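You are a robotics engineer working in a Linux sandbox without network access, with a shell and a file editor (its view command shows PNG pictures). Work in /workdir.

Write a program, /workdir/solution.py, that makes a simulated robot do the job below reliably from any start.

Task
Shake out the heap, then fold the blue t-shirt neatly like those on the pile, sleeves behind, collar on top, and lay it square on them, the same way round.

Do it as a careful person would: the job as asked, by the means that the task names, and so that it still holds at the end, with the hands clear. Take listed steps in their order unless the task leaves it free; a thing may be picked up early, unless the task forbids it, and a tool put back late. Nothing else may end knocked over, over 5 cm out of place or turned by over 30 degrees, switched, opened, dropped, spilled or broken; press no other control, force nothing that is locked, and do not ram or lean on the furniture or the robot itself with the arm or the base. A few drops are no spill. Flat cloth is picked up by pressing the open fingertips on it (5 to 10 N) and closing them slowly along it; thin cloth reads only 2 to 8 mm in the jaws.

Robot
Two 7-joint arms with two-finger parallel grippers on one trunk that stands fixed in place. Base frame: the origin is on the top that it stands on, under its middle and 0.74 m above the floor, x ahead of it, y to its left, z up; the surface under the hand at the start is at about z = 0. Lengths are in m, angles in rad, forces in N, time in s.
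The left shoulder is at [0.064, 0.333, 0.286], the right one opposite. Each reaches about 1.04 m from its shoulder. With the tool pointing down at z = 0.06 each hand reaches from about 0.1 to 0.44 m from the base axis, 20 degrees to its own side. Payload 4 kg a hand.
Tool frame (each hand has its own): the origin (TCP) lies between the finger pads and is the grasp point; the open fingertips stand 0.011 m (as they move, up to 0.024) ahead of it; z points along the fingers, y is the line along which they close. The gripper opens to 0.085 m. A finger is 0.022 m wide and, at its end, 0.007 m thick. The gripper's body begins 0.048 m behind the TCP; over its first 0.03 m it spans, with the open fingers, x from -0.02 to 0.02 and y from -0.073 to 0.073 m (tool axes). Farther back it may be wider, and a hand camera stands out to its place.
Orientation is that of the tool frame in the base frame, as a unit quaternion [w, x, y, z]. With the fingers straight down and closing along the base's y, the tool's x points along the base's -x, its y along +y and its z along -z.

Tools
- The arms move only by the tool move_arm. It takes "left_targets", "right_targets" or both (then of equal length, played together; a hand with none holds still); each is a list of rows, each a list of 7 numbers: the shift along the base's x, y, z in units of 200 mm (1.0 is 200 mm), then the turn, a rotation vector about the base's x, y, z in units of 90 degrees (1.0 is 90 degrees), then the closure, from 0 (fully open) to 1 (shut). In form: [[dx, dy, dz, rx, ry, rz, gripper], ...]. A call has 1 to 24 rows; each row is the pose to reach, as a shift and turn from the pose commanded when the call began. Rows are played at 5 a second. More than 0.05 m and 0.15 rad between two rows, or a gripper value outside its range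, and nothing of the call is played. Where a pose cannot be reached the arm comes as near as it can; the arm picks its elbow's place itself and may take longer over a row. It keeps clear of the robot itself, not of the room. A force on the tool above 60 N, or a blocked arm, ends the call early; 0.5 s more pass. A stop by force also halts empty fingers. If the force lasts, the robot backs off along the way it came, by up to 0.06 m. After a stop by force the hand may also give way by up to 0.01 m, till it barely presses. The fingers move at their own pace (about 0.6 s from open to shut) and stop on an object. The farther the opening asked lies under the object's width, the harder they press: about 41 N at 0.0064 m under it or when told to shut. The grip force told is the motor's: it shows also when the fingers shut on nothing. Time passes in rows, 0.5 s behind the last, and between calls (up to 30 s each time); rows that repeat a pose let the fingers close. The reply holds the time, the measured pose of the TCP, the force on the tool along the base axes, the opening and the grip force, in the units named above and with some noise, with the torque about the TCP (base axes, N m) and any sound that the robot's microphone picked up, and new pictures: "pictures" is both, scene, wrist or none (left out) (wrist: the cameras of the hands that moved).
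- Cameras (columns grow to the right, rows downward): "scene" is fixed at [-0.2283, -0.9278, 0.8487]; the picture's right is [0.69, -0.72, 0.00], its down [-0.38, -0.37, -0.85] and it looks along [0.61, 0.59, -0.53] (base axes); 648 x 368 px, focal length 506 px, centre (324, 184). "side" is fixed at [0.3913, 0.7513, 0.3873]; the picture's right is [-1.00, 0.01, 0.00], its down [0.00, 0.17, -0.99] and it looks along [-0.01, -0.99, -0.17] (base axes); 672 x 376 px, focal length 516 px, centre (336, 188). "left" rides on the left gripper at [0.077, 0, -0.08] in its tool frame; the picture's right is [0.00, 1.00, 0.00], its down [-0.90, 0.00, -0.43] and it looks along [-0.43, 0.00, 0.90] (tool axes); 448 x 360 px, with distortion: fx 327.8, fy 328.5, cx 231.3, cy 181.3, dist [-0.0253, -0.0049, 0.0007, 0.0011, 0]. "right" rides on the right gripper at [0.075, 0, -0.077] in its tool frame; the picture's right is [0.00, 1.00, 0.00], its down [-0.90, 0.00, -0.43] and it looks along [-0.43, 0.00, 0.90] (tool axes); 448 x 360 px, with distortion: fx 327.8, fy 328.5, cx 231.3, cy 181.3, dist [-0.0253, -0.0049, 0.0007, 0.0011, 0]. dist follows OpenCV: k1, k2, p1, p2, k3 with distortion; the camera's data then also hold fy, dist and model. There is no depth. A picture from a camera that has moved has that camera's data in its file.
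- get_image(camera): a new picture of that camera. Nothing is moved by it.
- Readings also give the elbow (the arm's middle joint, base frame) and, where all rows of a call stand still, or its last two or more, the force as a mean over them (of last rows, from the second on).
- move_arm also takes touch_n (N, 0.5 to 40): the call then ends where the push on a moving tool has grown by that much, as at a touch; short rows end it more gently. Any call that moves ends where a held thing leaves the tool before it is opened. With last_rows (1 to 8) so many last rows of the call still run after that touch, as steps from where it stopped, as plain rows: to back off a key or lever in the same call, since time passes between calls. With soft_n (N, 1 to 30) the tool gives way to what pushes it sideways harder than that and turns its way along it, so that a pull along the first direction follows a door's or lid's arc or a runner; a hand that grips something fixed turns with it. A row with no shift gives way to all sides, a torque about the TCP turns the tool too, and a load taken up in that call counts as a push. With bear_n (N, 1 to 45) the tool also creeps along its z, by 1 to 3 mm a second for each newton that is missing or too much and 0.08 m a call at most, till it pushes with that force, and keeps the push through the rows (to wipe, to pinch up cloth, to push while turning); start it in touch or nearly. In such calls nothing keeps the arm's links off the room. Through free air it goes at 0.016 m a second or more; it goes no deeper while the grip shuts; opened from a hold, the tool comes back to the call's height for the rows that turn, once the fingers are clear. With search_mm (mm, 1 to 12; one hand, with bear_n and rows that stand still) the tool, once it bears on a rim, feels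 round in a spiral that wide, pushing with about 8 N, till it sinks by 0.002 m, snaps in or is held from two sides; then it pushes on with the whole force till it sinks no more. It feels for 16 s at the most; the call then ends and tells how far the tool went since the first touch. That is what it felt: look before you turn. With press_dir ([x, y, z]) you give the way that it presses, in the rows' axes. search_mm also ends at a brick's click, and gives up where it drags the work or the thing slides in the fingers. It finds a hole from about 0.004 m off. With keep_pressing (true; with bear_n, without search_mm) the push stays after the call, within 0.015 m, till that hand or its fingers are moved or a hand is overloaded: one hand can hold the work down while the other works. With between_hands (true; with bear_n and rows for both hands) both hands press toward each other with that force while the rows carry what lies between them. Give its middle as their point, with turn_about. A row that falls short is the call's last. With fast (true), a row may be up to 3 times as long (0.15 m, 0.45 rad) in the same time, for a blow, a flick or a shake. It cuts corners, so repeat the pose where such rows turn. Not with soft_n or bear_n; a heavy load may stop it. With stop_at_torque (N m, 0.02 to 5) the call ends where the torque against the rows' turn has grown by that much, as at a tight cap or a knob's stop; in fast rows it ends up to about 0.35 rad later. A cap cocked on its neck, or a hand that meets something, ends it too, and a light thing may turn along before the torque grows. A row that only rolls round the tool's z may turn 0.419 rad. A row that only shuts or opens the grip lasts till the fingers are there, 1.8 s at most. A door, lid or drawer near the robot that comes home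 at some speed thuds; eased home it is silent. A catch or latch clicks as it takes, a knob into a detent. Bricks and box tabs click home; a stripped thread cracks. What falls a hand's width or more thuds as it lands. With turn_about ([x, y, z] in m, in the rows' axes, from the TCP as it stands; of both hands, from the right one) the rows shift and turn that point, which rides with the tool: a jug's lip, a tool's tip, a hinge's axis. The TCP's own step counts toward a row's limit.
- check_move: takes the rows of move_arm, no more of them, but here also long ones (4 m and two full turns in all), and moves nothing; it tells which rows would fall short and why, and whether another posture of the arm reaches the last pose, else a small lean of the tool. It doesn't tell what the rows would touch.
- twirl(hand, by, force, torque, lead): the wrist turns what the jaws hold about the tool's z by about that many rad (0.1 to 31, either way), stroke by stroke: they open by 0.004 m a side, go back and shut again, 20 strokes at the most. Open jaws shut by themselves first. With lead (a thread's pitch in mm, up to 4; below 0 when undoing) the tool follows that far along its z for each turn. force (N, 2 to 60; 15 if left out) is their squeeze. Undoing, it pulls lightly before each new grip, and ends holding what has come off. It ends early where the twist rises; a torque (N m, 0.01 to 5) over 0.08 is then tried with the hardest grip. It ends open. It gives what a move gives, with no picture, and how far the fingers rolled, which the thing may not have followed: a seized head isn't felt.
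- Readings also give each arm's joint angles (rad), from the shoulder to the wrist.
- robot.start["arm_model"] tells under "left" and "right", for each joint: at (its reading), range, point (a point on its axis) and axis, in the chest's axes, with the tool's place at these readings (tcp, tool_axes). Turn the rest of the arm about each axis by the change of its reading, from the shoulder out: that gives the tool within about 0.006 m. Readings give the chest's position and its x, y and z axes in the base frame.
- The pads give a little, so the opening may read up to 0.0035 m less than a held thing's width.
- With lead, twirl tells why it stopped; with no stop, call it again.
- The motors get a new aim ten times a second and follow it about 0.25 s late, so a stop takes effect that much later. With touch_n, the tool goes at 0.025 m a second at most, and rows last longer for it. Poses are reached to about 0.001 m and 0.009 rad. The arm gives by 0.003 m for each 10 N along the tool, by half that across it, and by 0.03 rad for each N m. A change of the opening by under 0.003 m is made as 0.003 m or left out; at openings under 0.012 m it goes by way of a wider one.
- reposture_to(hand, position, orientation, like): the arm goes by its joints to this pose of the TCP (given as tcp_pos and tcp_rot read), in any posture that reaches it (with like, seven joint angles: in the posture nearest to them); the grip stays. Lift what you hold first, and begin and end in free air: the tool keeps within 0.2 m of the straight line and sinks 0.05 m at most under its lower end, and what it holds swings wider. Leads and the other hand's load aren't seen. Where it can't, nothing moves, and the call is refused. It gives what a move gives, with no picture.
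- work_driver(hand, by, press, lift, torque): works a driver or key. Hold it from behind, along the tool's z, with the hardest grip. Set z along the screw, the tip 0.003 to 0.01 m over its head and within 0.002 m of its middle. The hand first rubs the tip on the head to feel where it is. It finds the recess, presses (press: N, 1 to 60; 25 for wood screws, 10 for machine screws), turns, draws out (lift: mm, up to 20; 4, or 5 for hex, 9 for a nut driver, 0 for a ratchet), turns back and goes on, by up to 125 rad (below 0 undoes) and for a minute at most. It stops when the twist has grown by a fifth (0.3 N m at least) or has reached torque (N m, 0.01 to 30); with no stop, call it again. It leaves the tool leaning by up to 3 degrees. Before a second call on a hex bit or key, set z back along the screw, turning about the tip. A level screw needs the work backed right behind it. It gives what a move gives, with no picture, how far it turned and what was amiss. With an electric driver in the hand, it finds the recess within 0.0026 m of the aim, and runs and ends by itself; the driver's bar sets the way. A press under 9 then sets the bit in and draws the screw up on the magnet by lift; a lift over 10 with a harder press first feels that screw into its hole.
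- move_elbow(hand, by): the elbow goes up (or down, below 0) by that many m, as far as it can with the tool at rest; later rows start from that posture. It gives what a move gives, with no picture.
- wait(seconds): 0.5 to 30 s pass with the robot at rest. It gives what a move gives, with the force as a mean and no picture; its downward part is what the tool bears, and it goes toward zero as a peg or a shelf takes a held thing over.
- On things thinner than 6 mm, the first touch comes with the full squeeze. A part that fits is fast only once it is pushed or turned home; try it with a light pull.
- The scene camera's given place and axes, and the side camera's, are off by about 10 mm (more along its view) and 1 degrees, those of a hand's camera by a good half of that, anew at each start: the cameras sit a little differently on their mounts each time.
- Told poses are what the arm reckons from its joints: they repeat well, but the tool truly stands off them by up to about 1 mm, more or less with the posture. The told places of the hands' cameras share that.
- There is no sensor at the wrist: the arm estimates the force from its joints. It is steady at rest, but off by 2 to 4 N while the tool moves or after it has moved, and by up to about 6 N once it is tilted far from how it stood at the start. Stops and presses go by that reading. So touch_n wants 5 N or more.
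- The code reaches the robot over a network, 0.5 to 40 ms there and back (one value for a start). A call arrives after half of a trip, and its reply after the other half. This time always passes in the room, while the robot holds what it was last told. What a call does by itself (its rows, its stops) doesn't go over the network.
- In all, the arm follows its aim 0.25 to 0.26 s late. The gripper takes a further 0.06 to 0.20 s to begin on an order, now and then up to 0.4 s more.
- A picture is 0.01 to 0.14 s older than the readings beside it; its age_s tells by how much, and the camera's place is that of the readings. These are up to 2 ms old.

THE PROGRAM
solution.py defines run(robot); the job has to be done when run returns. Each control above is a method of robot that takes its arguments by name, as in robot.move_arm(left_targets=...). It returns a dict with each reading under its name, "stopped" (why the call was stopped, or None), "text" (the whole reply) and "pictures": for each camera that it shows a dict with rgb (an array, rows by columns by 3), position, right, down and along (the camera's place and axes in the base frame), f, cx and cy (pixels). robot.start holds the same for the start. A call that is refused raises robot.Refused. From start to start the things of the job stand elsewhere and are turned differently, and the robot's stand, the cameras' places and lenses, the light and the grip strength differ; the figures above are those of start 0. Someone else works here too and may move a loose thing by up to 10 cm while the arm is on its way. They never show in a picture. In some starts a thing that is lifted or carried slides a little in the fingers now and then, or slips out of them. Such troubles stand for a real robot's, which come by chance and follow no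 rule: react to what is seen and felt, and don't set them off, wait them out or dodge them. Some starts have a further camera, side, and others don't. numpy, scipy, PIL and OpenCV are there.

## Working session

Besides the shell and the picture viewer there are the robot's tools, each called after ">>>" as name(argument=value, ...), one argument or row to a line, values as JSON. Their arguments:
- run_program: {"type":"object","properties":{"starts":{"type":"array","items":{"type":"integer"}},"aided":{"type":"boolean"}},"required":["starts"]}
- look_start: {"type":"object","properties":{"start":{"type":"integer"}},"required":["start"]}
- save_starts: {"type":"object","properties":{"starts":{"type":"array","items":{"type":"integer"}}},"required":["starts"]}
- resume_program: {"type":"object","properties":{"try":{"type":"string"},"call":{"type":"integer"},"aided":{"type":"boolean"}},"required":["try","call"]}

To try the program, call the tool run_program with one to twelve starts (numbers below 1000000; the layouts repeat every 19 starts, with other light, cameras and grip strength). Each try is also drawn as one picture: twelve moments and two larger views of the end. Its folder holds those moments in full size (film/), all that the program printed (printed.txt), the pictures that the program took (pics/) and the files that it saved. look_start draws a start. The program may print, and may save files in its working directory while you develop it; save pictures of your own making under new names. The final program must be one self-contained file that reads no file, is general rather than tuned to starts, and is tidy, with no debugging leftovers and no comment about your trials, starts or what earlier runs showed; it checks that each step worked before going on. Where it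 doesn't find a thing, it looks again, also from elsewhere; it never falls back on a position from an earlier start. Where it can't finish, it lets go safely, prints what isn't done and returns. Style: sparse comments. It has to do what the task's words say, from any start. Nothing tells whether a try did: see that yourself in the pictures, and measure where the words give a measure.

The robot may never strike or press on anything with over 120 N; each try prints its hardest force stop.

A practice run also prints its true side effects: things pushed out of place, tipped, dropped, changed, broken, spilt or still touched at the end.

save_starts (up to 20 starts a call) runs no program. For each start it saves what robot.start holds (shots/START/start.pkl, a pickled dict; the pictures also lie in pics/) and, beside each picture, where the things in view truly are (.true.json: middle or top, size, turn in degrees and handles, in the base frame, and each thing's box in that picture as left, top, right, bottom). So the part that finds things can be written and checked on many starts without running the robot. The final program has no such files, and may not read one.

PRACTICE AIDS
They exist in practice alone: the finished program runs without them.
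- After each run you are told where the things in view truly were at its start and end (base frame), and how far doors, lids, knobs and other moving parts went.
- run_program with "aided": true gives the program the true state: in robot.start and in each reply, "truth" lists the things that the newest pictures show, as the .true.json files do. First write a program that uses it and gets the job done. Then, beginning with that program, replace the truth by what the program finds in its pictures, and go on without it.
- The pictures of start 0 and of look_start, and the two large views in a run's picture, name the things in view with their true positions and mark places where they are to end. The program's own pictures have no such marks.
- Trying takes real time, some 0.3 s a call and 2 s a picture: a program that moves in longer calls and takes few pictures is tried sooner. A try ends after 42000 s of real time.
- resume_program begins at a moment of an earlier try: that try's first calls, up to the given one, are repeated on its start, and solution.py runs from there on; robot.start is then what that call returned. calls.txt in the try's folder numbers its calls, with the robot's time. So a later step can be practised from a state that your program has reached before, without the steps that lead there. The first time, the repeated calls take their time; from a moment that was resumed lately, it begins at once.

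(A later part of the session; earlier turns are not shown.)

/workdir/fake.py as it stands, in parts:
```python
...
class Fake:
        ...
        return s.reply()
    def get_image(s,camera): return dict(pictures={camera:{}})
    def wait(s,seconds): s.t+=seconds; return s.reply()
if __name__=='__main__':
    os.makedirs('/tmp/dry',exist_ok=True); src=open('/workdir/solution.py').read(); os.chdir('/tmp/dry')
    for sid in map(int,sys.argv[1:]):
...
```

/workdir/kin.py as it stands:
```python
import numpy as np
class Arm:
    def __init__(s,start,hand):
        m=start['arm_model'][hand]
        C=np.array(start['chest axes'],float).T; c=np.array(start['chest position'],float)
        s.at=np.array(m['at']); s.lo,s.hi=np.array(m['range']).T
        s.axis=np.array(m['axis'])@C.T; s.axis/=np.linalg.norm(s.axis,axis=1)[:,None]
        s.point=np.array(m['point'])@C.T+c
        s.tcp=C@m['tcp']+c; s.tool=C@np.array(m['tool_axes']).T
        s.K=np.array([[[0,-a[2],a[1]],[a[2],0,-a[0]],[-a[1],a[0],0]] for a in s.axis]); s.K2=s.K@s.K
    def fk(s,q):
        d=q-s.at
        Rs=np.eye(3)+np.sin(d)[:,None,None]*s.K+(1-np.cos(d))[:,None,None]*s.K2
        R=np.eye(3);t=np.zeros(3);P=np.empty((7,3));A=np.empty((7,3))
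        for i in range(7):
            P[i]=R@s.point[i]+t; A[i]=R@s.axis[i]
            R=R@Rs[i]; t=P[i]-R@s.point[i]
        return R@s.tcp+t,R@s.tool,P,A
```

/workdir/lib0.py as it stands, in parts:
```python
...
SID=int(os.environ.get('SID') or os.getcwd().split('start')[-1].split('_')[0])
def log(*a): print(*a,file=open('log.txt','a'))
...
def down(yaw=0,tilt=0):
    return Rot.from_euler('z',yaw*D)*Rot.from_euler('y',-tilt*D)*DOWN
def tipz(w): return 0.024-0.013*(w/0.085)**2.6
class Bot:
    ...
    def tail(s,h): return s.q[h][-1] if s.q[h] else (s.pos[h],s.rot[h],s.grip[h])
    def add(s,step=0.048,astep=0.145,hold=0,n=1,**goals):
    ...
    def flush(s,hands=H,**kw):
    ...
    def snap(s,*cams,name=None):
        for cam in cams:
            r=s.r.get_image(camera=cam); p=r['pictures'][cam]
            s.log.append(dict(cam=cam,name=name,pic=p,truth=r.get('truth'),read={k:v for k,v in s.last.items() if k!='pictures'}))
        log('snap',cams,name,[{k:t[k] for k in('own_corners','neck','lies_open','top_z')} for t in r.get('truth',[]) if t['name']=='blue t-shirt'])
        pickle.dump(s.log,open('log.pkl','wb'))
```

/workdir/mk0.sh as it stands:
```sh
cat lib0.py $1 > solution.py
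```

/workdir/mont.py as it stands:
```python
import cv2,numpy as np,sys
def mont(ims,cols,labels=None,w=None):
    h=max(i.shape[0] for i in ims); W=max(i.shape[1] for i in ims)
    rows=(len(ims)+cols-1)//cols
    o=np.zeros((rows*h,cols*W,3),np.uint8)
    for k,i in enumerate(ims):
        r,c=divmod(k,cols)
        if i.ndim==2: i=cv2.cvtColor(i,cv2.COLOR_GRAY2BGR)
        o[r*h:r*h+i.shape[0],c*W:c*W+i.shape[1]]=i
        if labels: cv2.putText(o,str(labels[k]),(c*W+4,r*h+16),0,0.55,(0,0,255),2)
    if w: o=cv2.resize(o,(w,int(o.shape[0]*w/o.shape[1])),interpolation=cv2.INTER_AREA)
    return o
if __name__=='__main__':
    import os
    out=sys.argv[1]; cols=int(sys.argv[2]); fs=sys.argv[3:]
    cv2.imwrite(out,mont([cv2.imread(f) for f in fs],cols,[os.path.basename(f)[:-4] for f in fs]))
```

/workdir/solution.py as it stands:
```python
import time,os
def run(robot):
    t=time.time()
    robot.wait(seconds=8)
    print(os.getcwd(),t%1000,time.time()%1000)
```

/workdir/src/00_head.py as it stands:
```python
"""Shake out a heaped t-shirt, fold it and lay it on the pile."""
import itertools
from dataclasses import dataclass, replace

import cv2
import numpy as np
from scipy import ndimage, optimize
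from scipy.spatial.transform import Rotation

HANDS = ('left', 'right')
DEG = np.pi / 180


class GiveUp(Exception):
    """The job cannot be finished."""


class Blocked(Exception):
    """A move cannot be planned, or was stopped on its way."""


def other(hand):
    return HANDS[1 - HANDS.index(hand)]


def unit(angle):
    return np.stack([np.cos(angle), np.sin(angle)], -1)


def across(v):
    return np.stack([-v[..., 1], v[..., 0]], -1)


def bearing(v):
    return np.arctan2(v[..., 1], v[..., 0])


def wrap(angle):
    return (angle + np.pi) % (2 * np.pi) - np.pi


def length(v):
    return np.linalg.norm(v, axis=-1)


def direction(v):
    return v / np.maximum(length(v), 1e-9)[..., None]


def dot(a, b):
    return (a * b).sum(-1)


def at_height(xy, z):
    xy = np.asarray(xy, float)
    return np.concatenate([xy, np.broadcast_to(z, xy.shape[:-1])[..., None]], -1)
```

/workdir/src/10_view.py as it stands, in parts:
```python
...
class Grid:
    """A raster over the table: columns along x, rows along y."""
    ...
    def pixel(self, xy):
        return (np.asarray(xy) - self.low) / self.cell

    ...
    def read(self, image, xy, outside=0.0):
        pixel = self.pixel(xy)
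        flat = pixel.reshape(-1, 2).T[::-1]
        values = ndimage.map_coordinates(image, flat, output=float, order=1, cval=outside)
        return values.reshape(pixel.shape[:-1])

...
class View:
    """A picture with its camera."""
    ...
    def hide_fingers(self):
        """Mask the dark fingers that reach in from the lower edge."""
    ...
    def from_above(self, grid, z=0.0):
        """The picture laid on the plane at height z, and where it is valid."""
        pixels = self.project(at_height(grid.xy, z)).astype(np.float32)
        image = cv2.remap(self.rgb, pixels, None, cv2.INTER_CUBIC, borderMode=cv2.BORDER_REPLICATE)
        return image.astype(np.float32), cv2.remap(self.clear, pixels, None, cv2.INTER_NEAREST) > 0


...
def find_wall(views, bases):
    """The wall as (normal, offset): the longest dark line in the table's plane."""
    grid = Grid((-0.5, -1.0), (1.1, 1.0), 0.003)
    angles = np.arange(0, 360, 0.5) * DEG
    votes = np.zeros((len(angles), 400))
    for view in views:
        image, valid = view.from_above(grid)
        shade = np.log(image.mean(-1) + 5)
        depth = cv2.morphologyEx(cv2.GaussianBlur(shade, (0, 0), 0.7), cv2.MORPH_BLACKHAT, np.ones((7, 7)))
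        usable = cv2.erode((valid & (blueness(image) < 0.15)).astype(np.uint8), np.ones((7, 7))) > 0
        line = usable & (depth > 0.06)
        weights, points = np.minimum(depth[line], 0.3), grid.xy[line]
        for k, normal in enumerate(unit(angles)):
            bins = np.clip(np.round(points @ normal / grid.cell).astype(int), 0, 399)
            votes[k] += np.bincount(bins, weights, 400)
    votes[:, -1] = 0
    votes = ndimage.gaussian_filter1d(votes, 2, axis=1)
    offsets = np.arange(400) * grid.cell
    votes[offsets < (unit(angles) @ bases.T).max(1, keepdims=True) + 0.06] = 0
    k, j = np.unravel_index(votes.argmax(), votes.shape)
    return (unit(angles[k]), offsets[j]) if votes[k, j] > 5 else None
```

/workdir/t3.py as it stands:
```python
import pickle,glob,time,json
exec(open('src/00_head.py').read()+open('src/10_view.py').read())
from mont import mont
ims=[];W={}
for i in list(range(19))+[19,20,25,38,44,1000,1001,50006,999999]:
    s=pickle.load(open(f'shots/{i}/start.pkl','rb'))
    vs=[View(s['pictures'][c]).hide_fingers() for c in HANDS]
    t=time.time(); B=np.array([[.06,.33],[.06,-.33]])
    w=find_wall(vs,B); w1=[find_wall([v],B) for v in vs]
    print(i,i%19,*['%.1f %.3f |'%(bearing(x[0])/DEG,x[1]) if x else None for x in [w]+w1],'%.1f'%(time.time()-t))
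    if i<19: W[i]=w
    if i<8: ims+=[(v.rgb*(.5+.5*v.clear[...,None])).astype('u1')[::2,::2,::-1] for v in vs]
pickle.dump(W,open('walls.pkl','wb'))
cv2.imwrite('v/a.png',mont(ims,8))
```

```bash
cd /workdir; cat > e4.py <<'E'
A=np.array
def u(a): return A([np.cos(a*D),np.sin(a*D)])
def lean(R,d,deg): return Rot.from_rotvec(A([-d[1],d[0],0])*deg*D)*R
def T(p,z,R,w=0): return (A([p[0],p[1],z])-tipz(w)*R.apply([0,0,1]),R,1-w/.085 if w else 1)
def truth(b,name='blue t-shirt'):
    for l in b.log[::-1]:
        for t in l['truth'] or []:
            if t['name']==name: return t
def pinch(b,S,w,z=-.001,rows=3,touch=False):
    b.add(**{h:T(p,.12,R,w) for h,(p,R,s) in S.items()}).flush()
    if touch:
        b.add(**{h:T(p,.03,R,w) for h,(p,R,s) in S.items()}).flush()
        b.add(n=4,**{h:T(p,-.002,R,w) for h,(p,R,s) in S.items()}).flush(touch_n=touch,hands=list(S))
        z=b.pos['right'][2]-tipz(w); log('touch z',z)
    else:
        b.add(**{h:T(p,.02,R,w) for h,(p,R,s) in S.items()})
        b.add(hold=0,**{h:T(p,z,R,w) for h,(p,R,s) in S.items()}).flush()
    for t in np.arange(1,rows+1)/rows:
        b.add(**{h:T(p+s*t,z,R,w*(1-t)) for h,(p,R,s) in S.items()})
    b.flush(); b.snap(*S,name='pinched')
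def look(b,name,c=(.47,0),z=.48):
    b.add(**{h:(b.tail(h)[0]+[0,0,.1],) for h in H})
    b.add(left=([.35,.3,.3],down(180)),right=([.4,-.2,.3],down(180)))
    b.add(left=([.3,.5,.3],down(180)),right=([*c,z],down(180),0)).flush()
    b.snap('right','scene','side',name=name)
def pair(x,z,span,y=0,R=(90,90)): return dict(left=T([x,y+span/2],z,down(R[0])),right=T([x,y-span/2],z,down(R[1])))
def shake(b,x,z,span,y=0):
    for k in range(2): b.add(step=.15,**pair(x,z-.08,span,y)).add(step=.15,**pair(x,z+.01,span,y))
    b.add(hold=1).flush(fast=True)
def release(b,w=.04,hands=H):
    b.add(hold=1,**{h:(b.tail(h)[0]+[0,0,.004],None,1-w/.085) for h in hands}); b.flush()
def stage1(b,sgn,rows):
    b.add(left=([.42,-.05,.25],down(112)),right=([.45,-.4,.25],down(90)))
    pinch(b,dict(left=(A([.465,-.158]),down(112),0),right=(A([.518,-.343]),down(90),0)),.04,rows=rows)
    b.add(**{h:(b.tail(h)[0]+[0,0,.09],) for h in H})
    x=.55 if sgn<0 else .26
    b.add(**pair(x,.39,.42)).flush(); shake(b,x,.39,.42)
    x1=.285 if sgn<0 else .57
    b.add(**pair(x+sgn*.02,.28,.42)).add(**pair(x1-sgn*.04,.05,.42)).add(**pair(x1,.012,.42))
    release(b); look(b,'s1')
def frame(b):
    t=truth(b); C=A(t['own_corners'])[:,:2]; n=A(t['neck'])[:2]
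    hem=C[:2][np.argsort(-C[:2,1])]; sl=C[2:][np.argsort(-C[2:,1])]
    m=hem.mean(0); a=(n-m)/np.linalg.norm(n-m); s=A([a[1],-a[0]])
    return hem,sl,n,m,a,s
def stage2(b,style,w,rel):
    hem,sl,n,m,a,s=frame(b)
    if s[1]<0: s=-s
    b.add(left=([.4,.3,.3],down(135)),right=([.4,-.15,.3],down(135)))
    pinch(b,dict(left=(hem[0]+a*.013-s*.015,down(90),a*w/2),right=(hem[1]+a*.013+s*.015,down(90),a*w/2)),w)
    sp=np.linalg.norm(hem[0]-hem[1])-.025
    b.add(**{h:(b.tail(h)[0]+[0,0,.05],) for h in H})
    b.add(**pair(.36,.44,sp)).flush(); shake(b,.36,.44,sp); b.snap('scene','side',name='hemhang')
    if style=='fling':
        b.add(**pair(.5,.42,sp)).flush()
        b.add(step=.15,**pair(.25,.42,sp)).add(step=.15,n=2,**pair(.42,.2,sp)).add(step=.1,**pair(.53,.05,sp)).flush(fast=True)
    else:
        x0={'roll':.215,'drag':.17}[style]
        b.add(**pair(x0-.02,.39,sp)).add(**pair(x0+.2,.2,sp)).add(**pair(.53,.05,sp))
    b.add(**pair(.555,.012,sp))
    if rel=='spread':
        b.add(**pair(.555,.001,sp))
        for t in(.5,1): b.add(left=T([.555+t*w/2,sp/2],.001,down(90),w*t),right=T([.555+t*w/2,-sp/2],.001,down(90),w*t))
        b.flush()
    else: release(b)
    look(b,'s2')
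def flap(b,z,w):
    hem,sl,n,m,a,s=frame(b)
    if s[1]<0: s=-s
    x0=sl[:,0].mean()
    b.add(left=([.4,.3,.3],down(200)),right=([.4,-.15,.3],down(135)))
    P=dict(left=n+a*.012+s*.1,right=n+a*.012-s*.1); R=dict(left=down(270),right=down(90))
    pinch(b,{h:(P[h],R[h],a*w/2) for h in H},w,z=z)
    for t in np.linspace(0,np.pi,7)[1:]:
        b.add(**{h:T(P[h]+a*(w/2+.065*(1-np.cos(t))),.01+.05*np.sin(t),R[h]) for h in H})
    release(b); look(b,'s2')
def side(b,sg,F,mode,w,tilt,fh=.085,fs=.085):
    hem,sl,n,m,a,s=F; k=0 if sg>0 else 1; o=s*sg
    near,far=('left','right') if sg>0 else ('right','left')
    yaw=np.degrees(np.arctan2(-a[1],-a[0]))
    if mode=='perp': R={near:down(yaw+180),far:down(yaw+180)}
    else: R={h:down(yaw+(90 if sg>0 else 270)) for h in H}
    ins=.012 if mode=='perp' else .006
    P={far:hem[k]-o*ins+a*(.018 if mode=='perp' else .025),near:sl[k]-o*(ins+.012)-a*.012}
    sh=-o*w/2 if mode=='perp' else 0*o
    b.add(**{near:([.3,sg*.3,.25],down(180)),far:([.5,0,.25],down(180))})
    pinch(b,{h:(P[h],R[h],sh) for h in H},w)
    for t in np.linspace(0,1,7)[1:]:
        g={}
        for h in H:
            p=P[h]+sh; d=(p-m)@o-(fh if h==far else fs)
            g[h]=T(p-o*(d-.006)*(1-np.cos(t*np.pi)),.012*t+.7*d*np.sin(t*np.pi),lean(R[h],-o,tilt*t))
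        b.add(**g)
    b.flush(); b.snap('side','scene',name='fold%d'%k)
    release(b,.025)
    b.add(**{h:(b.tail(h)[0]+[*(-o*.03*(tilt>0)),.035],) for h in H})
    look(b,'s3%d'%k,z=.4)
def half(b,F,over,w,tilt):
    hem,sl,n,m,a,s=F; L=(n-m)@a+.008
    R=dict(left=down(270),right=down(90))
    if over: p0=m+a*(L-.025); d=-a; travel=L-.025-w/2-w
    else: p0=m+a*.013; d=a; travel=L-.013-w/2-w-.008
    P=dict(left=p0+s*.063,right=p0-s*.063)
    b.add(left=([.45,.25,.3],down(225)),right=([.45,-.15,.3],down(135)))
    pinch(b,{h:(P[h],R[h],d*w/2) for h in H},w,z=.001)
    for t in np.linspace(0,1,10)[1:]:
        b.add(**{h:T(P[h]+d*(w/2+travel*(1-np.cos(t*np.pi))/2),.022*t+.11*np.sin(t*np.pi),lean(R[h],d,tilt*t)) for h in H})
    release(b,.03)
    b.add(**{h:(b.tail(h)[0]+[*(d*.03*(tilt>0)),.035],) for h in H})
    look(b,'s4',(.36,0) if not over else(.52,0),.3)
def transfer(b,F,over,end,w):
    hem,sl,n,m,a,s=F; L=(n-m)@a+.008; c=A([.261,-.486]); e=u(13)
    collar,fold=(m,m+a*(L/2+.005)) if over else (m+a*L,m+a*(L/2-.005))
    p,q=(collar,fold) if end=='collar' else (fold,collar)
    i=(q-p)/np.linalg.norm(q-p); ins=.03 if end=='collar' else .018
    pinch(b,dict(right=(p+i*ins,down(90),i*w/2*0)),w,touch=9)
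    b.add(right=T(p+i*.04,.08,down(90))).add(right=T(p+i*.1,.24,down(90))).flush(); b.snap('side','scene',name='carry')
    d=e if end=='collar' else -e
    R=down(103); R1=R if end=='collar' else lean(R,u(-60),22)
    fin=c+d*(.095-ins-w/4)
    b.add(right=T([.42,-.3],.26,R)).add(right=T(fin-d*.15,.22,R1 if end!='collar' else lean(R,u(-60),10)))
    b.add(right=T(fin-d*.02,.08,R1)).add(right=T(fin,.047,R1))
    release(b,.06,['right'])
    b.add(right=(b.tail('right')[0]+[0,0,.1],)).add(right=([.36,-.48,.3],down(180),0)).flush(); b.snap('right','scene','side',name='s5')
V=[#sgn rows  stage2                 side a            side b            fh   half          transfer
 (-1,3,('roll',.03,'drop'),  ('perp',.03,0), ('perp',.03,35),.085,(0,.04,0), ('collar',.06)),
 (-1,1,('drag',.03,'spread'),('par',.04,0),  ('par',.04,45), .085,(0,.04,25),('fold',.05)),
 (-1,2,('fling',.03,'drop'), ('perp',.04,35),('par',.03,30), .075,(1,.04,0), ('fold',.05)),
 ( 1,3,('roll',.04,'spread'),('par',.04,30), ('perp',.025,20),.075,(1,.04,25),('collar',.05)),
 ( 1,2,('drag',.03,'drop'),  ('perp',.03,35),('perp',.03,0), .075,(0,.03,25),('fold',.07)),
 ( 1,3,('fling',.025,'drop'),('par',.03,45), ('par',.03,0),  .075,(0,.04,0), ('collar',.08)),
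 (-1,3,('roll',.025,'spread'),('perp',.025,35),('perp',.02,35),.08,(1,.03,30),('fold',.04)),
 (-1,2,('drag',.04,'drop'),  ('par',.05,30), ('par',.025,30),.07,(0,.04,25), ('fold',.06)),
 (-1,3,('roll',.03,'drop'),  ('perp',.03,20),('perp',.04,20),.068,(0,.05,20),('collar',.045)),
 (-1,3,(.002,.03),           ('perp',.03,35),('par',.04,35), .08,(1,.05,20), ('fold',.06)),
 (-1,3,(.005,.03),           ('par',.04,35), ('perp',.03,35),.08,(0,.04,20), ('fold',.05)),
 (-1,3,(.0035,.02),          ('perp',.03,0), ('par',.04,0),  .07,(0,.04,0),  ('collar',.06))]
def run(robot):
    b=Bot(robot); sgn,rows,s2,sa,sb,fh,hf,tr=V[SID//19-10]
    stage1(b,sgn,rows)
    stage2(b,*s2) if len(s2)==3 else flap(b,*s2)
    F=frame(b)
    if truth(b)['lies_open']<.75 or F[4][0]>0:
        if len(s2)==3: return
        stage2(b,'roll',.03,'drop'); F=frame(b)
    side(b,1,F,*sa,fh); side(b,-1,F,*sb,fh)
    half(b,F,*hf); transfer(b,F,hf[0],*tr)
E
cat > /tmp/patch.py <<'E'
import re
s=open('/workdir/fake.py').read()
s=s.replace("def get_image(s,camera): return dict(pictures={camera:{}})","""def get_image(s,camera):
        s.k=getattr(s,'k',0)+(camera=='side')
        T=dict(name='blue t-shirt',own_corners=[[.52,.143,0],[.52,-.143,0],[.28,.2,0],[.28,-.2,0]],neck=[.36,0,0],lies_open=.68,top_z=0) if s.k<2 else dict(name='blue t-shirt',own_corners=[[.575,.143,0],[.575,-.143,0],[.3,.2,0],[.3,-.2,0]],neck=[.2,0,0],lies_open=.98,top_z=0)
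        return dict(pictures={camera:{}},truth=[T])""")
open('/workdir/fake.py','w').write(s)
E
python3 /tmp/patch.py; sh mk0.sh e4.py; python3 fake.py $(seq 190 19 399)
```

```text
start 190 10
  call 7 t 19.1 {('right', 'j6'): 0.12}
  call 14 t 37.4 {('right', 'j6'): 0.12}
  call 15 t 39.7 {('right', 'wall'): 0.018}
  call 16 t 41.0 {('right', 'wall'): 0.018}
  call 17 t 42.1 {('right', 'wall'): 0.018}
  call 18 t 43.8 {('right', 'wall'): 0.018}
  call 19 t 44.7 {('right', 'wall'): 0.018}
  call 20 t 48.4 {('right', 'wall'): 0.018}
  call 21 t 52.1 {('left', 'j1'): 0.59, ('left', 'wall'): 0.018}
  call 22 t 53.4 {('left', 'j1'): 0.58, ('left', 'wall'): 0.018}
  call 23 t 54.5 {('left', 'j1'): 0.55, ('left', 'wall'): 0.018}
  call 24 t 56.2 {('left', 'j1'): 0.43, ('left', 'wall'): 0.018}
  call 25 t 57.1 {('left', 'wall'): 0.018}
  call 26 t 61.2 {('left', 'wall'): 0.018}
  call 27 t 64.3 {('left', 'j1'): 0.17}
  call 28 t 65.6 {('left', 'j1'): 0.21}
  call 29 t 66.7 {('left', 'j1'): 0.21}
  call 30 t 70.2 {('left', 'j1'): 0.6}
  call 31 t 74.7 {('left', 'j1'): 0.48}
   total 90 s
start 209 11
  call 7 t 18.7 {('right', 'j6'): 0.12}
  call 14 t 37.6 {('right', 'j6'): 0.12}
  call 20 t 50.8 {'arms': 0.111}
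  call 21 t 55.9 {('left', 'j1'): 0.67}
  call 22 t 57.2 {('left', 'j1'): 0.66}
  call 23 t 58.3 {('left', 'j1'): 0.66}
  call 24 t 60.4 {('left', 'j1'): 0.54}
  call 27 t 69.1 {('left', 'j1'): 0.12}
  call 28 t 70.4 {('left', 'j1'): 0.15}
  call 29 t 71.5 {('left', 'j1'): 0.15}
  call 30 t 75.0 {('left', 'j1'): 0.69, ('left', 'j7'): 1.43}
  call 31 t 79.7 {('left', 'j7'): 1.24, ('left', 'j1'): 1.06, ('right', 'j1'): 0.42, ('left', 'j3'): 0.96}
  call 32 t 82.4 {('left', 'j3'): 0.96, ('right', 'j1'): 0.71}
  call 33 t 83.3 {('left', 'j3'): 0.96, ('right', 'j1'): 0.74}
  call 34 t 84.6 {('right', 'j1'): 0.75}
  call 35 t 85.7 {('left', 'j3'): 0.96, ('right', 'j1'): 0.75}
  call 36 t 87.4 {('left', 'j3'): 0.96, ('right', 'j1'): 0.79}
  call 37 t 91.7 {('left', 'j3'): 0.96, ('right', 'j1'): 0.69, ('right', 'j3'): 0.4}
  call 38 t 94.8 {('left', 'j3'): 0.96, ('right', 'j3'): 0.45}
   total 95 s
start 228 12
  call 7 t 18.9 {('right', 'j6'): 0.12}
  call 16 t 37.0 {('right', 'j6'): 0.12}
  call 17 t 39.3 {('right', 'wall'): 0.018}
  call 18 t 40.6 {('right', 'wall'): 0.018}
  call 19 t 41.7 {('right', 'wall'): 0.018}
  call 20 t 43.4 {('right', 'wall'): 0.018}
  call 21 t 44.3 {('right', 'wall'): 0.018}
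  call 22 t 48.2 {('right', 'wall'): 0.018}
  call 26 t 57.8 {'arms': 0.008}
  call 27 t 58.7 {'arms': 0.03}
  call 28 t 63.4 {'arms': 0.023}
  call 29 t 66.9 {('left', 'j1'): 0.4}
  call 30 t 68.2 {('left', 'j1'): 0.75}
  call 31 t 69.3 {('left', 'j1'): 0.72}
  call 32 t 72.6 {('left', 'j1'): 0.53}
  call 33 t 77.1 {('left', 'j1'): 0.18, ('right', 'wall'): 0.055}
   total 92 s
start 247 13
  call 7 t 19.3 {('right', 'j6'): 0.13}
  call 13 t 33.3 {('left', 'j1'): 0.0}
  call 14 t 37.8 {('right', 'j6'): 0.13}
  call 16 t 42.8 {('left', 'j1'): 0.21}
  call 17 t 43.9 {('left', 'j1'): 0.2}
  call 18 t 46.0 {('left', 'j1'): 0.84}
  call 19 t 46.9 {('left', 'j1'): 0.84}
  call 20 t 51.6 {('left', 'j1'): 0.88, ('left', 'j3'): 0.26}
  call 21 t 55.3 {('left', 'j3'): 0.18, ('left', 'j1'): 0.71, ('left', 'wall'): 0.018}
  call 22 t 56.6 {('left', 'j1'): 0.7, ('left', 'wall'): 0.018}
  call 23 t 57.7 {('left', 'j1'): 0.69, ('left', 'wall'): 0.018}
  call 24 t 59.4 {('left', 'j1'): 0.62, ('left', 'wall'): 0.018}
  call 25 t 60.3 {('left', 'j1'): 0.24, ('left', 'wall'): 0.018}
  call 26 t 64.4 {('left', 'j1'): 0.17, ('left', 'wall'): 0.018}
  call 27 t 67.9 {('left', 'j1'): 0.58}
  call 28 t 69.2 {('left', 'j1'): 0.85, ('right', 'j7'): 0.14}
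  call 29 t 70.3 {('left', 'j1'): 0.82, ('right', 'j7'): 0.12}
  call 30 t 73.8 {('left', 'j1'): 0.56, ('left', 'wall'): -0.031, ('right', 'wall'): -0.031}
  call 31 t 78.5 {('left', 'j1'): 0.34, ('left', 'wall'): -0.061, ('right', 'wall'): -0.061}
  call 32 t 81.2 {('right', 'wall'): 0.053}
   total 94 s
start 266 14
  call 7 t 19.1 {('right', 'j6'): 0.13}
  call 14 t 37.8 {('right', 'j6'): 0.13}
  call 15 t 40.1 {('right', 'wall'): 0.018}
  call 16 t 41.4 {('right', 'wall'): 0.018, ('left', 'j1'): 0.24}
  call 17 t 42.5 {('left', 'j1'): 0.27, ('right', 'wall'): 0.018}
  call 18 t 44.2 {('left', 'j1'): 0.88, ('right', 'wall'): 0.018}
  call 19 t 45.1 {('left', 'j1'): 0.88, ('right', 'wall'): 0.018}
  call 20 t 49.0 {('left', 'j1'): 0.91, ('right', 'wall'): 0.018, ('left', 'j3'): 0.03}
  call 21 t 52.7 {('left', 'j1'): 0.66, ('left', 'wall'): 0.018}
  call 22 t 54.0 {('left', 'j1'): 0.65, ('left', 'wall'): 0.018}
  call 23 t 55.1 {('left', 'j1'): 0.64, ('left', 'wall'): 0.018}
  call 24 t 56.8 {('left', 'j1'): 0.61, ('left', 'wall'): 0.018}
  call 25 t 57.7 {('left', 'j1'): 0.49, ('left', 'wall'): 0.018}
  call 26 t 61.8 {('left', 'j1'): 0.48, ('left', 'wall'): 0.018}
  call 27 t 64.9 {('left', 'j1'): 0.37}
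  call 28 t 66.2 {('left', 'j1'): 0.39}
  call 29 t 67.3 {('left', 'j1'): 0.4}
  call 30 t 71.0 {('left', 'j1'): 1.84, ('right', 'j7'): 1.38}
  call 31 t 75.7 {('left', 'j1'): 1.73, ('right', 'j7'): 1.11, ('left', 'j3'): 1.52}
  call 32 t 78.4 {('left', 'j3'): 1.52}
  call 33 t 79.3 {('left', 'j3'): 1.52}
  call 35 t 81.7 {('left', 'j3'): 1.52}
  call 36 t 83.4 {('left', 'j3'): 1.52}
  call 37 t 87.5 {('left', 'j3'): 1.52}
  call 38 t 90.6 {('left', 'j3'): 1.52}
   total 91 s
start 285 15
  call 7 t 19.3 {('right', 'j6'): 0.13}
  call 16 t 37.4 {('right', 'j6'): 0.13}
  call 18 t 42.4 {('left', 'j1'): 0.19}
  call 19 t 43.5 {('left', 'j1'): 0.18}
  call 20 t 45.6 {('left', 'j1'): 0.97}
  call 21 t 46.5 {('left', 'j1'): 0.97}
  call 22 t 51.2 {('left', 'j1'): 1.01, ('left', 'j3'): 0.31}
  call 23 t 56.3 {('left', 'j3'): 0.23, ('left', 'j1'): 0.82}
  call 24 t 57.6 {('left', 'j1'): 0.82}
  call 25 t 58.7 {('left', 'j1'): 0.82}
  call 26 t 60.4 {('left', 'j1'): 0.82}
  call 27 t 61.3 {('left', 'j1'): 0.69}
  call 28 t 65.8 {('left', 'j1'): 0.69, ('left', 'j3'): 0.38}
  call 29 t 68.9 {('left', 'j3'): 0.31, ('left', 'j1'): 0.55}
  call 30 t 70.2 {('left', 'j1'): 0.55}
  call 31 t 71.3 {('left', 'j1'): 0.57}
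  call 32 t 74.8 {('left', 'j1'): 1.01}
  call 33 t 79.3 {('left', 'j1'): 1.03, ('left', 'j3'): 0.86}
  call 34 t 82.0 {('left', 'j3'): 0.86}
  call 35 t 82.9 {('left', 'j3'): 0.86}
  call 36 t 84.2 {('right', 'j7'): 0.03}
  call 37 t 85.3 {('left', 'j3'): 0.86, ('right', 'j7'): 0.02}
  call 38 t 87.0 {('left', 'j3'): 0.86}
  call 39 t 91.9 {('left', 'j3'): 0.86}
  call 40 t 95.0 {('left', 'j3'): 0.86}
   total 95 s
start 304 16
  call 7 t 19.1 {('right', 'j6'): 0.12}
  call 14 t 37.6 {('right', 'j6'): 0.12}
  call 15 t 39.9 {('right', 'wall'): 0.018}
  call 16 t 41.2 {('right', 'wall'): 0.018}
  call 17 t 42.3 {('right', 'wall'): 0.018}
  call 18 t 44.0 {('right', 'wall'): 0.018}
  call 19 t 44.9 {('right', 'wall'): 0.018}
  call 20 t 48.8 {('right', 'wall'): 0.018}
  call 21 t 52.5 {('left', 'j1'): 0.59, ('left', 'wall'): 0.018}
  call 22 t 53.8 {('left', 'j1'): 0.58, ('left', 'wall'): 0.018}
  call 23 t 54.9 {('left', 'j1'): 0.56, ('left', 'wall'): 0.018}
  call 24 t 56.6 {('left', 'j1'): 0.44, ('left', 'wall'): 0.018}
  call 25 t 57.5 {('left', 'wall'): 0.018}
  call 26 t 61.6 {('left', 'wall'): 0.018}
  call 27 t 65.1 {('left', 'j1'): 0.36}
  call 28 t 66.4 {('left', 'j1'): 0.72}
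  call 29 t 67.5 {('left', 'j1'): 0.7}
  call 30 t 71.2 {('left', 'j1'): 0.42, ('left', 'wall'): -0.067, ('right', 'wall'): -0.067}
  call 31 t 75.9 {('left', 'j1'): 0.42, ('right', 'j6'): 0.23, ('left', 'wall'): -0.095, ('right', 'wall'): -0.094}
   total 91 s
start 323 17
  call 7 t 18.9 {('right', 'j6'): 0.12}
  call 14 t 37.6 {('right', 'j6'): 0.12}
  call 24 t 61.0 {'arms': 0.021}
  call 25 t 61.9 {'arms': 0.045}
  call 26 t 66.6 {'arms': 0.047}
  call 27 t 69.7 {('left', 'j1'): 0.21}
  call 28 t 71.0 {('left', 'j1'): 0.24}
  call 29 t 72.1 {('left', 'j1'): 0.24}
  call 30 t 75.6 {('left', 'j1'): 1.15, ('left', 'j7'): 1.4}
  call 31 t 80.3 {('left', 'j1'): 1.37, ('right', 'j7'): 0.11, ('left', 'j3'): 1.27, ('right', 'j1'): 0.11}
  call 32 t 83.0 {('left', 'j3'): 1.27, ('right', 'j1'): 0.2}
  call 33 t 83.9 {('left', 'j3'): 1.27, ('right', 'j1'): 0.27}
  call 34 t 85.2 {('right', 'j1'): 0.3}
  call 35 t 86.3 {('left', 'j3'): 1.27, ('right', 'j1'): 0.3}
  call 36 t 88.0 {('left', 'j3'): 1.27, ('right', 'j1'): 0.27}
  call 37 t 92.1 {('left', 'j3'): 1.27}
  call 38 t 95.2 {('left', 'j3'): 1.27}
   total 95 s
start 342 18
  call 7 t 19.1 {('right', 'j6'): 0.12}
  call 14 t 37.4 {('right', 'j6'): 0.12}
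  call 15 t 39.7 {('right', 'wall'): 0.018}
  call 16 t 41.0 {('right', 'wall'): 0.018}
  call 17 t 42.1 {('right', 'wall'): 0.018}
  call 18 t 43.8 {('right', 'wall'): 0.018}
  call 19 t 44.7 {('right', 'wall'): 0.018}
  call 20 t 48.6 {('right', 'wall'): 0.018}
  call 21 t 52.3 {('left', 'j1'): 0.59, ('left', 'wall'): 0.018}
  call 22 t 53.6 {('left', 'j1'): 0.58, ('left', 'wall'): 0.018}
  call 23 t 54.7 {('left', 'j1'): 0.55, ('left', 'wall'): 0.018}
  call 24 t 56.4 {('left', 'j1'): 0.45, ('left', 'wall'): 0.018}
  call 25 t 57.3 {('left', 'j1'): 0.05, ('left', 'wall'): 0.018}
  call 26 t 61.4 {('left', 'wall'): 0.018}
  call 27 t 64.5 {('left', 'j1'): 0.19}
  call 28 t 65.8 {('left', 'j1'): 0.22}
  call 29 t 66.9 {('left', 'j1'): 0.23}
  call 30 t 70.2 {('left', 'j1'): 1.19, ('right', 'j7'): 0.05}
  call 31 t 74.9 {('left', 'j1'): 1.18, ('right', 'j7'): 0.12, ('left', 'j3'): 0.9}
  call 32 t 77.6 {('left', 'j3'): 0.9}
  call 33 t 78.5 {('left', 'j3'): 0.9}
  call 35 t 80.9 {('left', 'j3'): 0.9}
  call 36 t 82.6 {('left', 'j3'): 0.9}
  call 37 t 87.3 {('left', 'j3'): 0.9}
  call 38 t 90.4 {('left', 'j3'): 0.9}
   total 90 s
start 361 19
  call 7 t 19.1 {('right', 'j6'): 0.12}
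  call 12 t 31.6 {('right', 'j6'): 0.12}
  call 13 t 33.9 {('right', 'wall'): 0.018}
  call 14 t 35.2 {('right', 'wall'): 0.018, ('left', 'j1'): 0.06}
  call 15 t 36.3 {('left', 'j1'): 0.1, ('right', 'wall'): 0.018}
  call 16 t 38.0 {('left', 'j1'): 0.79, ('right', 'wall'): 0.018}
  call 17 t 38.9 {('left', 'j1'): 0.79, ('right', 'wall'): 0.018}
  call 18 t 42.8 {('left', 'j1'): 0.83, ('right', 'wall'): 0.018}
  call 19 t 47.9 {('left', 'j1'): 0.7}
  call 20 t 49.2 {('left', 'j1'): 0.69}
  call 21 t 50.3 {('left', 'j1'): 0.69}
  call 22 t 52.4 {('left', 'j1'): 0.6}
  call 25 t 61.5 {('left', 'j1'): 0.35}
  call 26 t 62.8 {('left', 'j1'): 0.72}
  call 27 t 63.9 {('left', 'j1'): 0.68}
  call 28 t 67.2 {('left', 'j1'): 0.42, ('left', 'wall'): 0.006, ('right', 'wall'): 0.006}
  call 29 t 71.9 {('left', 'j1'): 0.23, ('left', 'wall'): -0.024, ('right', 'wall'): -0.024}
   total 87 s
start 380 20
  call 7 t 19.1 {('right', 'j6'): 0.12}
  call 12 t 31.6 {('right', 'j6'): 0.12}
  call 16 t 39.8 {('left', 'j1'): 0.7}
  call 17 t 40.7 {('left', 'j1'): 0.7}
  call 18 t 45.4 {('left', 'j1'): 0.76}
  call 19 t 49.1 {('left', 'j1'): 0.58, ('left', 'wall'): 0.018}
  call 20 t 50.4 {('left', 'j1'): 0.57, ('left', 'wall'): 0.018}
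  call 21 t 51.5 {('left', 'j1'): 0.54, ('left', 'wall'): 0.018}
  call 22 t 53.2 {('left', 'j1'): 0.41, ('left', 'wall'): 0.018}
  call 23 t 54.1 {('left', 'wall'): 0.018}
  call 24 t 58.2 {('left', 'wall'): 0.018}
  call 25 t 61.3 {('left', 'j1'): 0.16}
  call 26 t 62.6 {('left', 'j1'): 0.2}
  call 27 t 63.7 {('left', 'j1'): 0.2}
  call 28 t 67.2 {('left', 'j1'): 0.94, ('left', 'j7'): 1.21}
  call 29 t 71.9 {('left', 'j1'): 1.15, ('left', 'j3'): 0.87, ('right', 'j1'): 0.37}
  call 30 t 74.6 {('left', 'j3'): 0.87, ('right', 'j1'): 0.66}
  call 31 t 75.5 {('left', 'j3'): 0.87, ('right', 'j1'): 0.7}
  call 32 t 76.8 {('right', 'j1'): 0.72}
  call 33 t 77.9 {('left', 'j3'): 0.87, ('right', 'j1'): 0.72}
  call 34 t 79.6 {('left', 'j3'): 0.87, ('right', 'j1'): 0.73}
  call 35 t 83.9 {('left', 'j3'): 0.87, ('right', 'j1'): 0.63, ('right', 'j3'): 0.34}
  call 36 t 87.0 {('left', 'j3'): 0.87, ('right', 'j3'): 0.37}
   total 87 s
start 399 21
  call 7 t 19.1 {('right', 'j6'): 0.12}
  call 12 t 31.6 {('right', 'j6'): 0.12}
  call 13 t 33.9 {('right', 'wall'): 0.018}
  call 14 t 35.2 {('right', 'wall'): 0.018, ('left', 'j1'): 0.09}
  call 15 t 36.3 {('left', 'j1'): 0.12, ('right', 'wall'): 0.018}
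  call 16 t 38.0 {('left', 'j1'): 0.4, ('right', 'wall'): 0.018}
  call 17 t 38.9 {('left', 'j1'): 0.39, ('right', 'wall'): 0.018}
  call 18 t 42.6 {('left', 'j1'): 0.34, ('right', 'wall'): 0.018}
  call 19 t 47.7 {('left', 'j1'): 0.65}
  call 20 t 49.0 {('left', 'j1'): 0.64}
  call 21 t 50.1 {('left', 'j1'): 0.63}
  call 22 t 51.8 {('left', 'j1'): 0.61}
  call 23 t 52.7 {('left', 'j1'): 0.39}
  call 24 t 57.2 {('left', 'j1'): 0.38}
  call 25 t 60.3 {('left', 'j1'): 0.19}
  call 26 t 61.6 {('left', 'j1'): 0.23}
  call 27 t 62.7 {('left', 'j1'): 0.23}
  call 28 t 66.2 {('left', 'j1'): 0.62}
  call 29 t 70.7 {('left', 'j1'): 0.51}
   total 86 s
```

```bash
cd /workdir; python3 -c "
import pickle,numpy as np
np.set_printoptions(precision=4,suppress=True,linewidth=150)
s=pickle.load(open('shots/0/start.pkl','rb'))
for h in ('left','right'):
    m=s['arm_model'][h]
    for k in m: print(h,k,np.array(m[k]).round(3).tolist())
for i in range(19):
    s=pickle.load(open(f'shots/{i}/start.pkl','rb'))
    print(i,np.array(s['left_joint angles']).round(2),np.array(s['left_tcp_pos']).round(2),np.array(s['right_joint angles']).round(2),np.array(s['right_tcp_pos']).round(2))
"
sed -i 's/    votes\[:, -1\] = 0/    votes[:, [0, -1]] = 0/' src/10_view.py; python3 t3.py | cut -c1-70
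```

```text
left at [0.863, 0.659, 0.171, 0.71, -0.107, 1.779, 2.393]
left range [[-3.054, 3.054], [-2.199, 2.199], [-3.054, 3.054], [0.035, 2.531], [-3.054, 3.054], [-2.042, 2.042], [-3.054, 3.054]]
left point [[0.06, 0.33, -0.128], [0.064, 0.334, 0.0], [0.153, 0.24, 0.166], [0.232, 0.137, 0.332], [0.378, -0.006, 0.374], [0.453, -0.077, 0.396], [0.453, -0.077, 0.229]]
left axis [[0.0, 0.0, -1.0], [0.76, 0.65, 0.0], [0.398, -0.465, 0.79], [0.661, 0.743, 0.104], [0.717, -0.666, 0.206], [0.681, 0.732, -0.0], [-0.0, 0.0, -1.0]]
0 0 -0.5 0.648 | 0.0 0.648 | -0.5 0.645 | 0.4
1 1 45.0 0.438 | 45.0 0.438 | 45.0 0.438 | 0.3
2 2 46.0 0.438 | 45.0 0.438 | 45.0 0.456 | 0.3
3 3 0.5 0.648 | 0.0 0.645 | 0.0 0.651 | 0.3
4 4 45.0 0.453 | 45.5 0.450 | 40.0 0.324 | 0.3
5 5 44.0 0.447 | 44.5 0.447 | 45.0 0.438 | 0.3
6 6 -0.5 0.396 | 0.0 0.396 | 0.5 0.390 | 0.3
7 7 44.5 0.447 | 45.0 0.444 | 45.0 0.438 | 0.3
8 8 45.0 0.441 | 45.0 0.441 | 44.5 0.450 | 0.3
9 9 45.5 0.450 | 44.5 0.450 | 45.0 0.456 | 0.3
10 10 45.0 0.453 | 45.5 0.453 | 46.0 0.441 | 0.3
11 11 46.0 0.450 | 44.5 0.450 | 45.5 0.459 | 0.3
12 12 47.0 0.432 | 45.0 0.438 | None 0.3
13 13 45.5 0.441 | 45.0 0.441 | 45.5 0.444 | 0.3
14 14 44.5 0.453 | 45.5 0.450 | 45.0 0.441 | 0.3
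15 15 0.0 0.636 | -0.5 0.636 | -0.5 0.657 | 0.3
16 16 45.0 0.447 | 45.5 0.447 | 45.5 0.438 | 0.3
17 17 46.0 0.435 | 45.0 0.441 | 45.5 0.441 | 0.3
18 18 1.5 0.639 | 0.0 0.636 | 0.0 0.654 | 0.3
19 0 1.0 0.633 | 0.0 0.636 | 0.5 0.639 | 0.3
20 1 45.5 0.444 | 44.0 0.447 | 46.0 0.444 | 0.3
25 6 -0.5 0.402 | 0.0 0.402 | 0.0 0.399 | 0.3
38 0 0.0 0.642 | 0.0 0.645 | 0.0 0.642 | 0.3
44 6 -0.5 0.393 | 0.0 0.399 | 0.5 0.387 | 0.3
1000 12 45.5 0.444 | 45.5 0.444 | -55.5 0.570 | 0.3
1001 13 44.0 0.450 | 44.0 0.450 | 45.0 0.438 | 0.3
50006 17 44.5 0.453 | 44.5 0.453 | 44.5 0.453 | 0.3
999999 10 45.0 0.438 | 44.5 0.438 | 45.0 0.441 | 0.3Traceback (most recent call last):
  File "<string>", line 7, in <module>
    for k in m: print(h,k,np.array(m[k]).round(3).tolist())
                          ~~~~~~~~~~~~~~~~~~~~^^^
numpy._core._exceptions._UFuncOutputCastingError: Cannot cast ufunc 'multiply' output from dtype('float64') to dtype('bool') with casting rule 'same_kind'
```

```bash
cd /workdir; cat > t4.py <<'E'
import pickle,glob,json
exec(open('src/00_head.py').read()+open('src/10_view.py').read())
from mont import mont
W=pickle.load(open('walls.pkl','rb')); ims=[]
for i in range(19):
    s=pickle.load(open(f'shots/{i}/start.pkl','rb'))
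    g=Grid((-.45,-.85),(.85,.8),.004); im=np.zeros(g.shape+(3,),np.float32)
    for c in ('scene','side','left','right'):
        if c not in s['pictures']: continue
        v=View(s['pictures'][c]); 
        if c in HANDS: v.hide_fingers()
        a,ok=v.from_above(g); im[ok]=a[ok]
    im=np.clip(im,0,255).astype('u1')[...,::-1].copy(); P=lambda p:tuple(g.pixel(p[:2]).astype(int).tolist())
    for b in([.06,.33],[.06,-.33],[0,0]): cv2.circle(im,P(b),12,(0,0,255),1)
    cv2.circle(im,P([.06,-.33]),60,(0,0,255),1);cv2.circle(im,P([.06,.33]),60,(0,0,255),1)
    n,o=W[i]; cv2.line(im,P(n*o+across(n)),P(n*o-across(n)),(0,255,255),1)
    T={}
    for f in glob.glob(f'shots/{i}/pics/*.true.json'):
        j=json.load(open(f)); j=j if isinstance(j,list) else j.get('things',j)
        for t in j: T[t['name'],tuple(t['centre'])]=t
    for t in T.values():
        c=np.array(t['centre'][:2]); 
        if 'yaw' in t and t['name']!='blue t-shirt':
            e=unit(t['yaw']*DEG); 
            cv2.polylines(im,[np.array([P(c+e*a*t['size'][0]/2+across(e)*b*t['size'][1]/2) for a,b in((1,1),(1,-1),(-1,-1),(-1,1))])],True,(0,255,0),1)
            cv2.line(im,P(c),P(c+across(e)*.1),(0,255,0),1)
        else: cv2.circle(im,P(c),27,(255,0,255),1)
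    ims.append(np.ascontiguousarray(im.transpose(1,0,2)[::-1,::-1]))
cv2.imwrite('v/a.png',mont(ims,5,list(range(19))))
E
python3 t4.py
```

```text
(no output)
```

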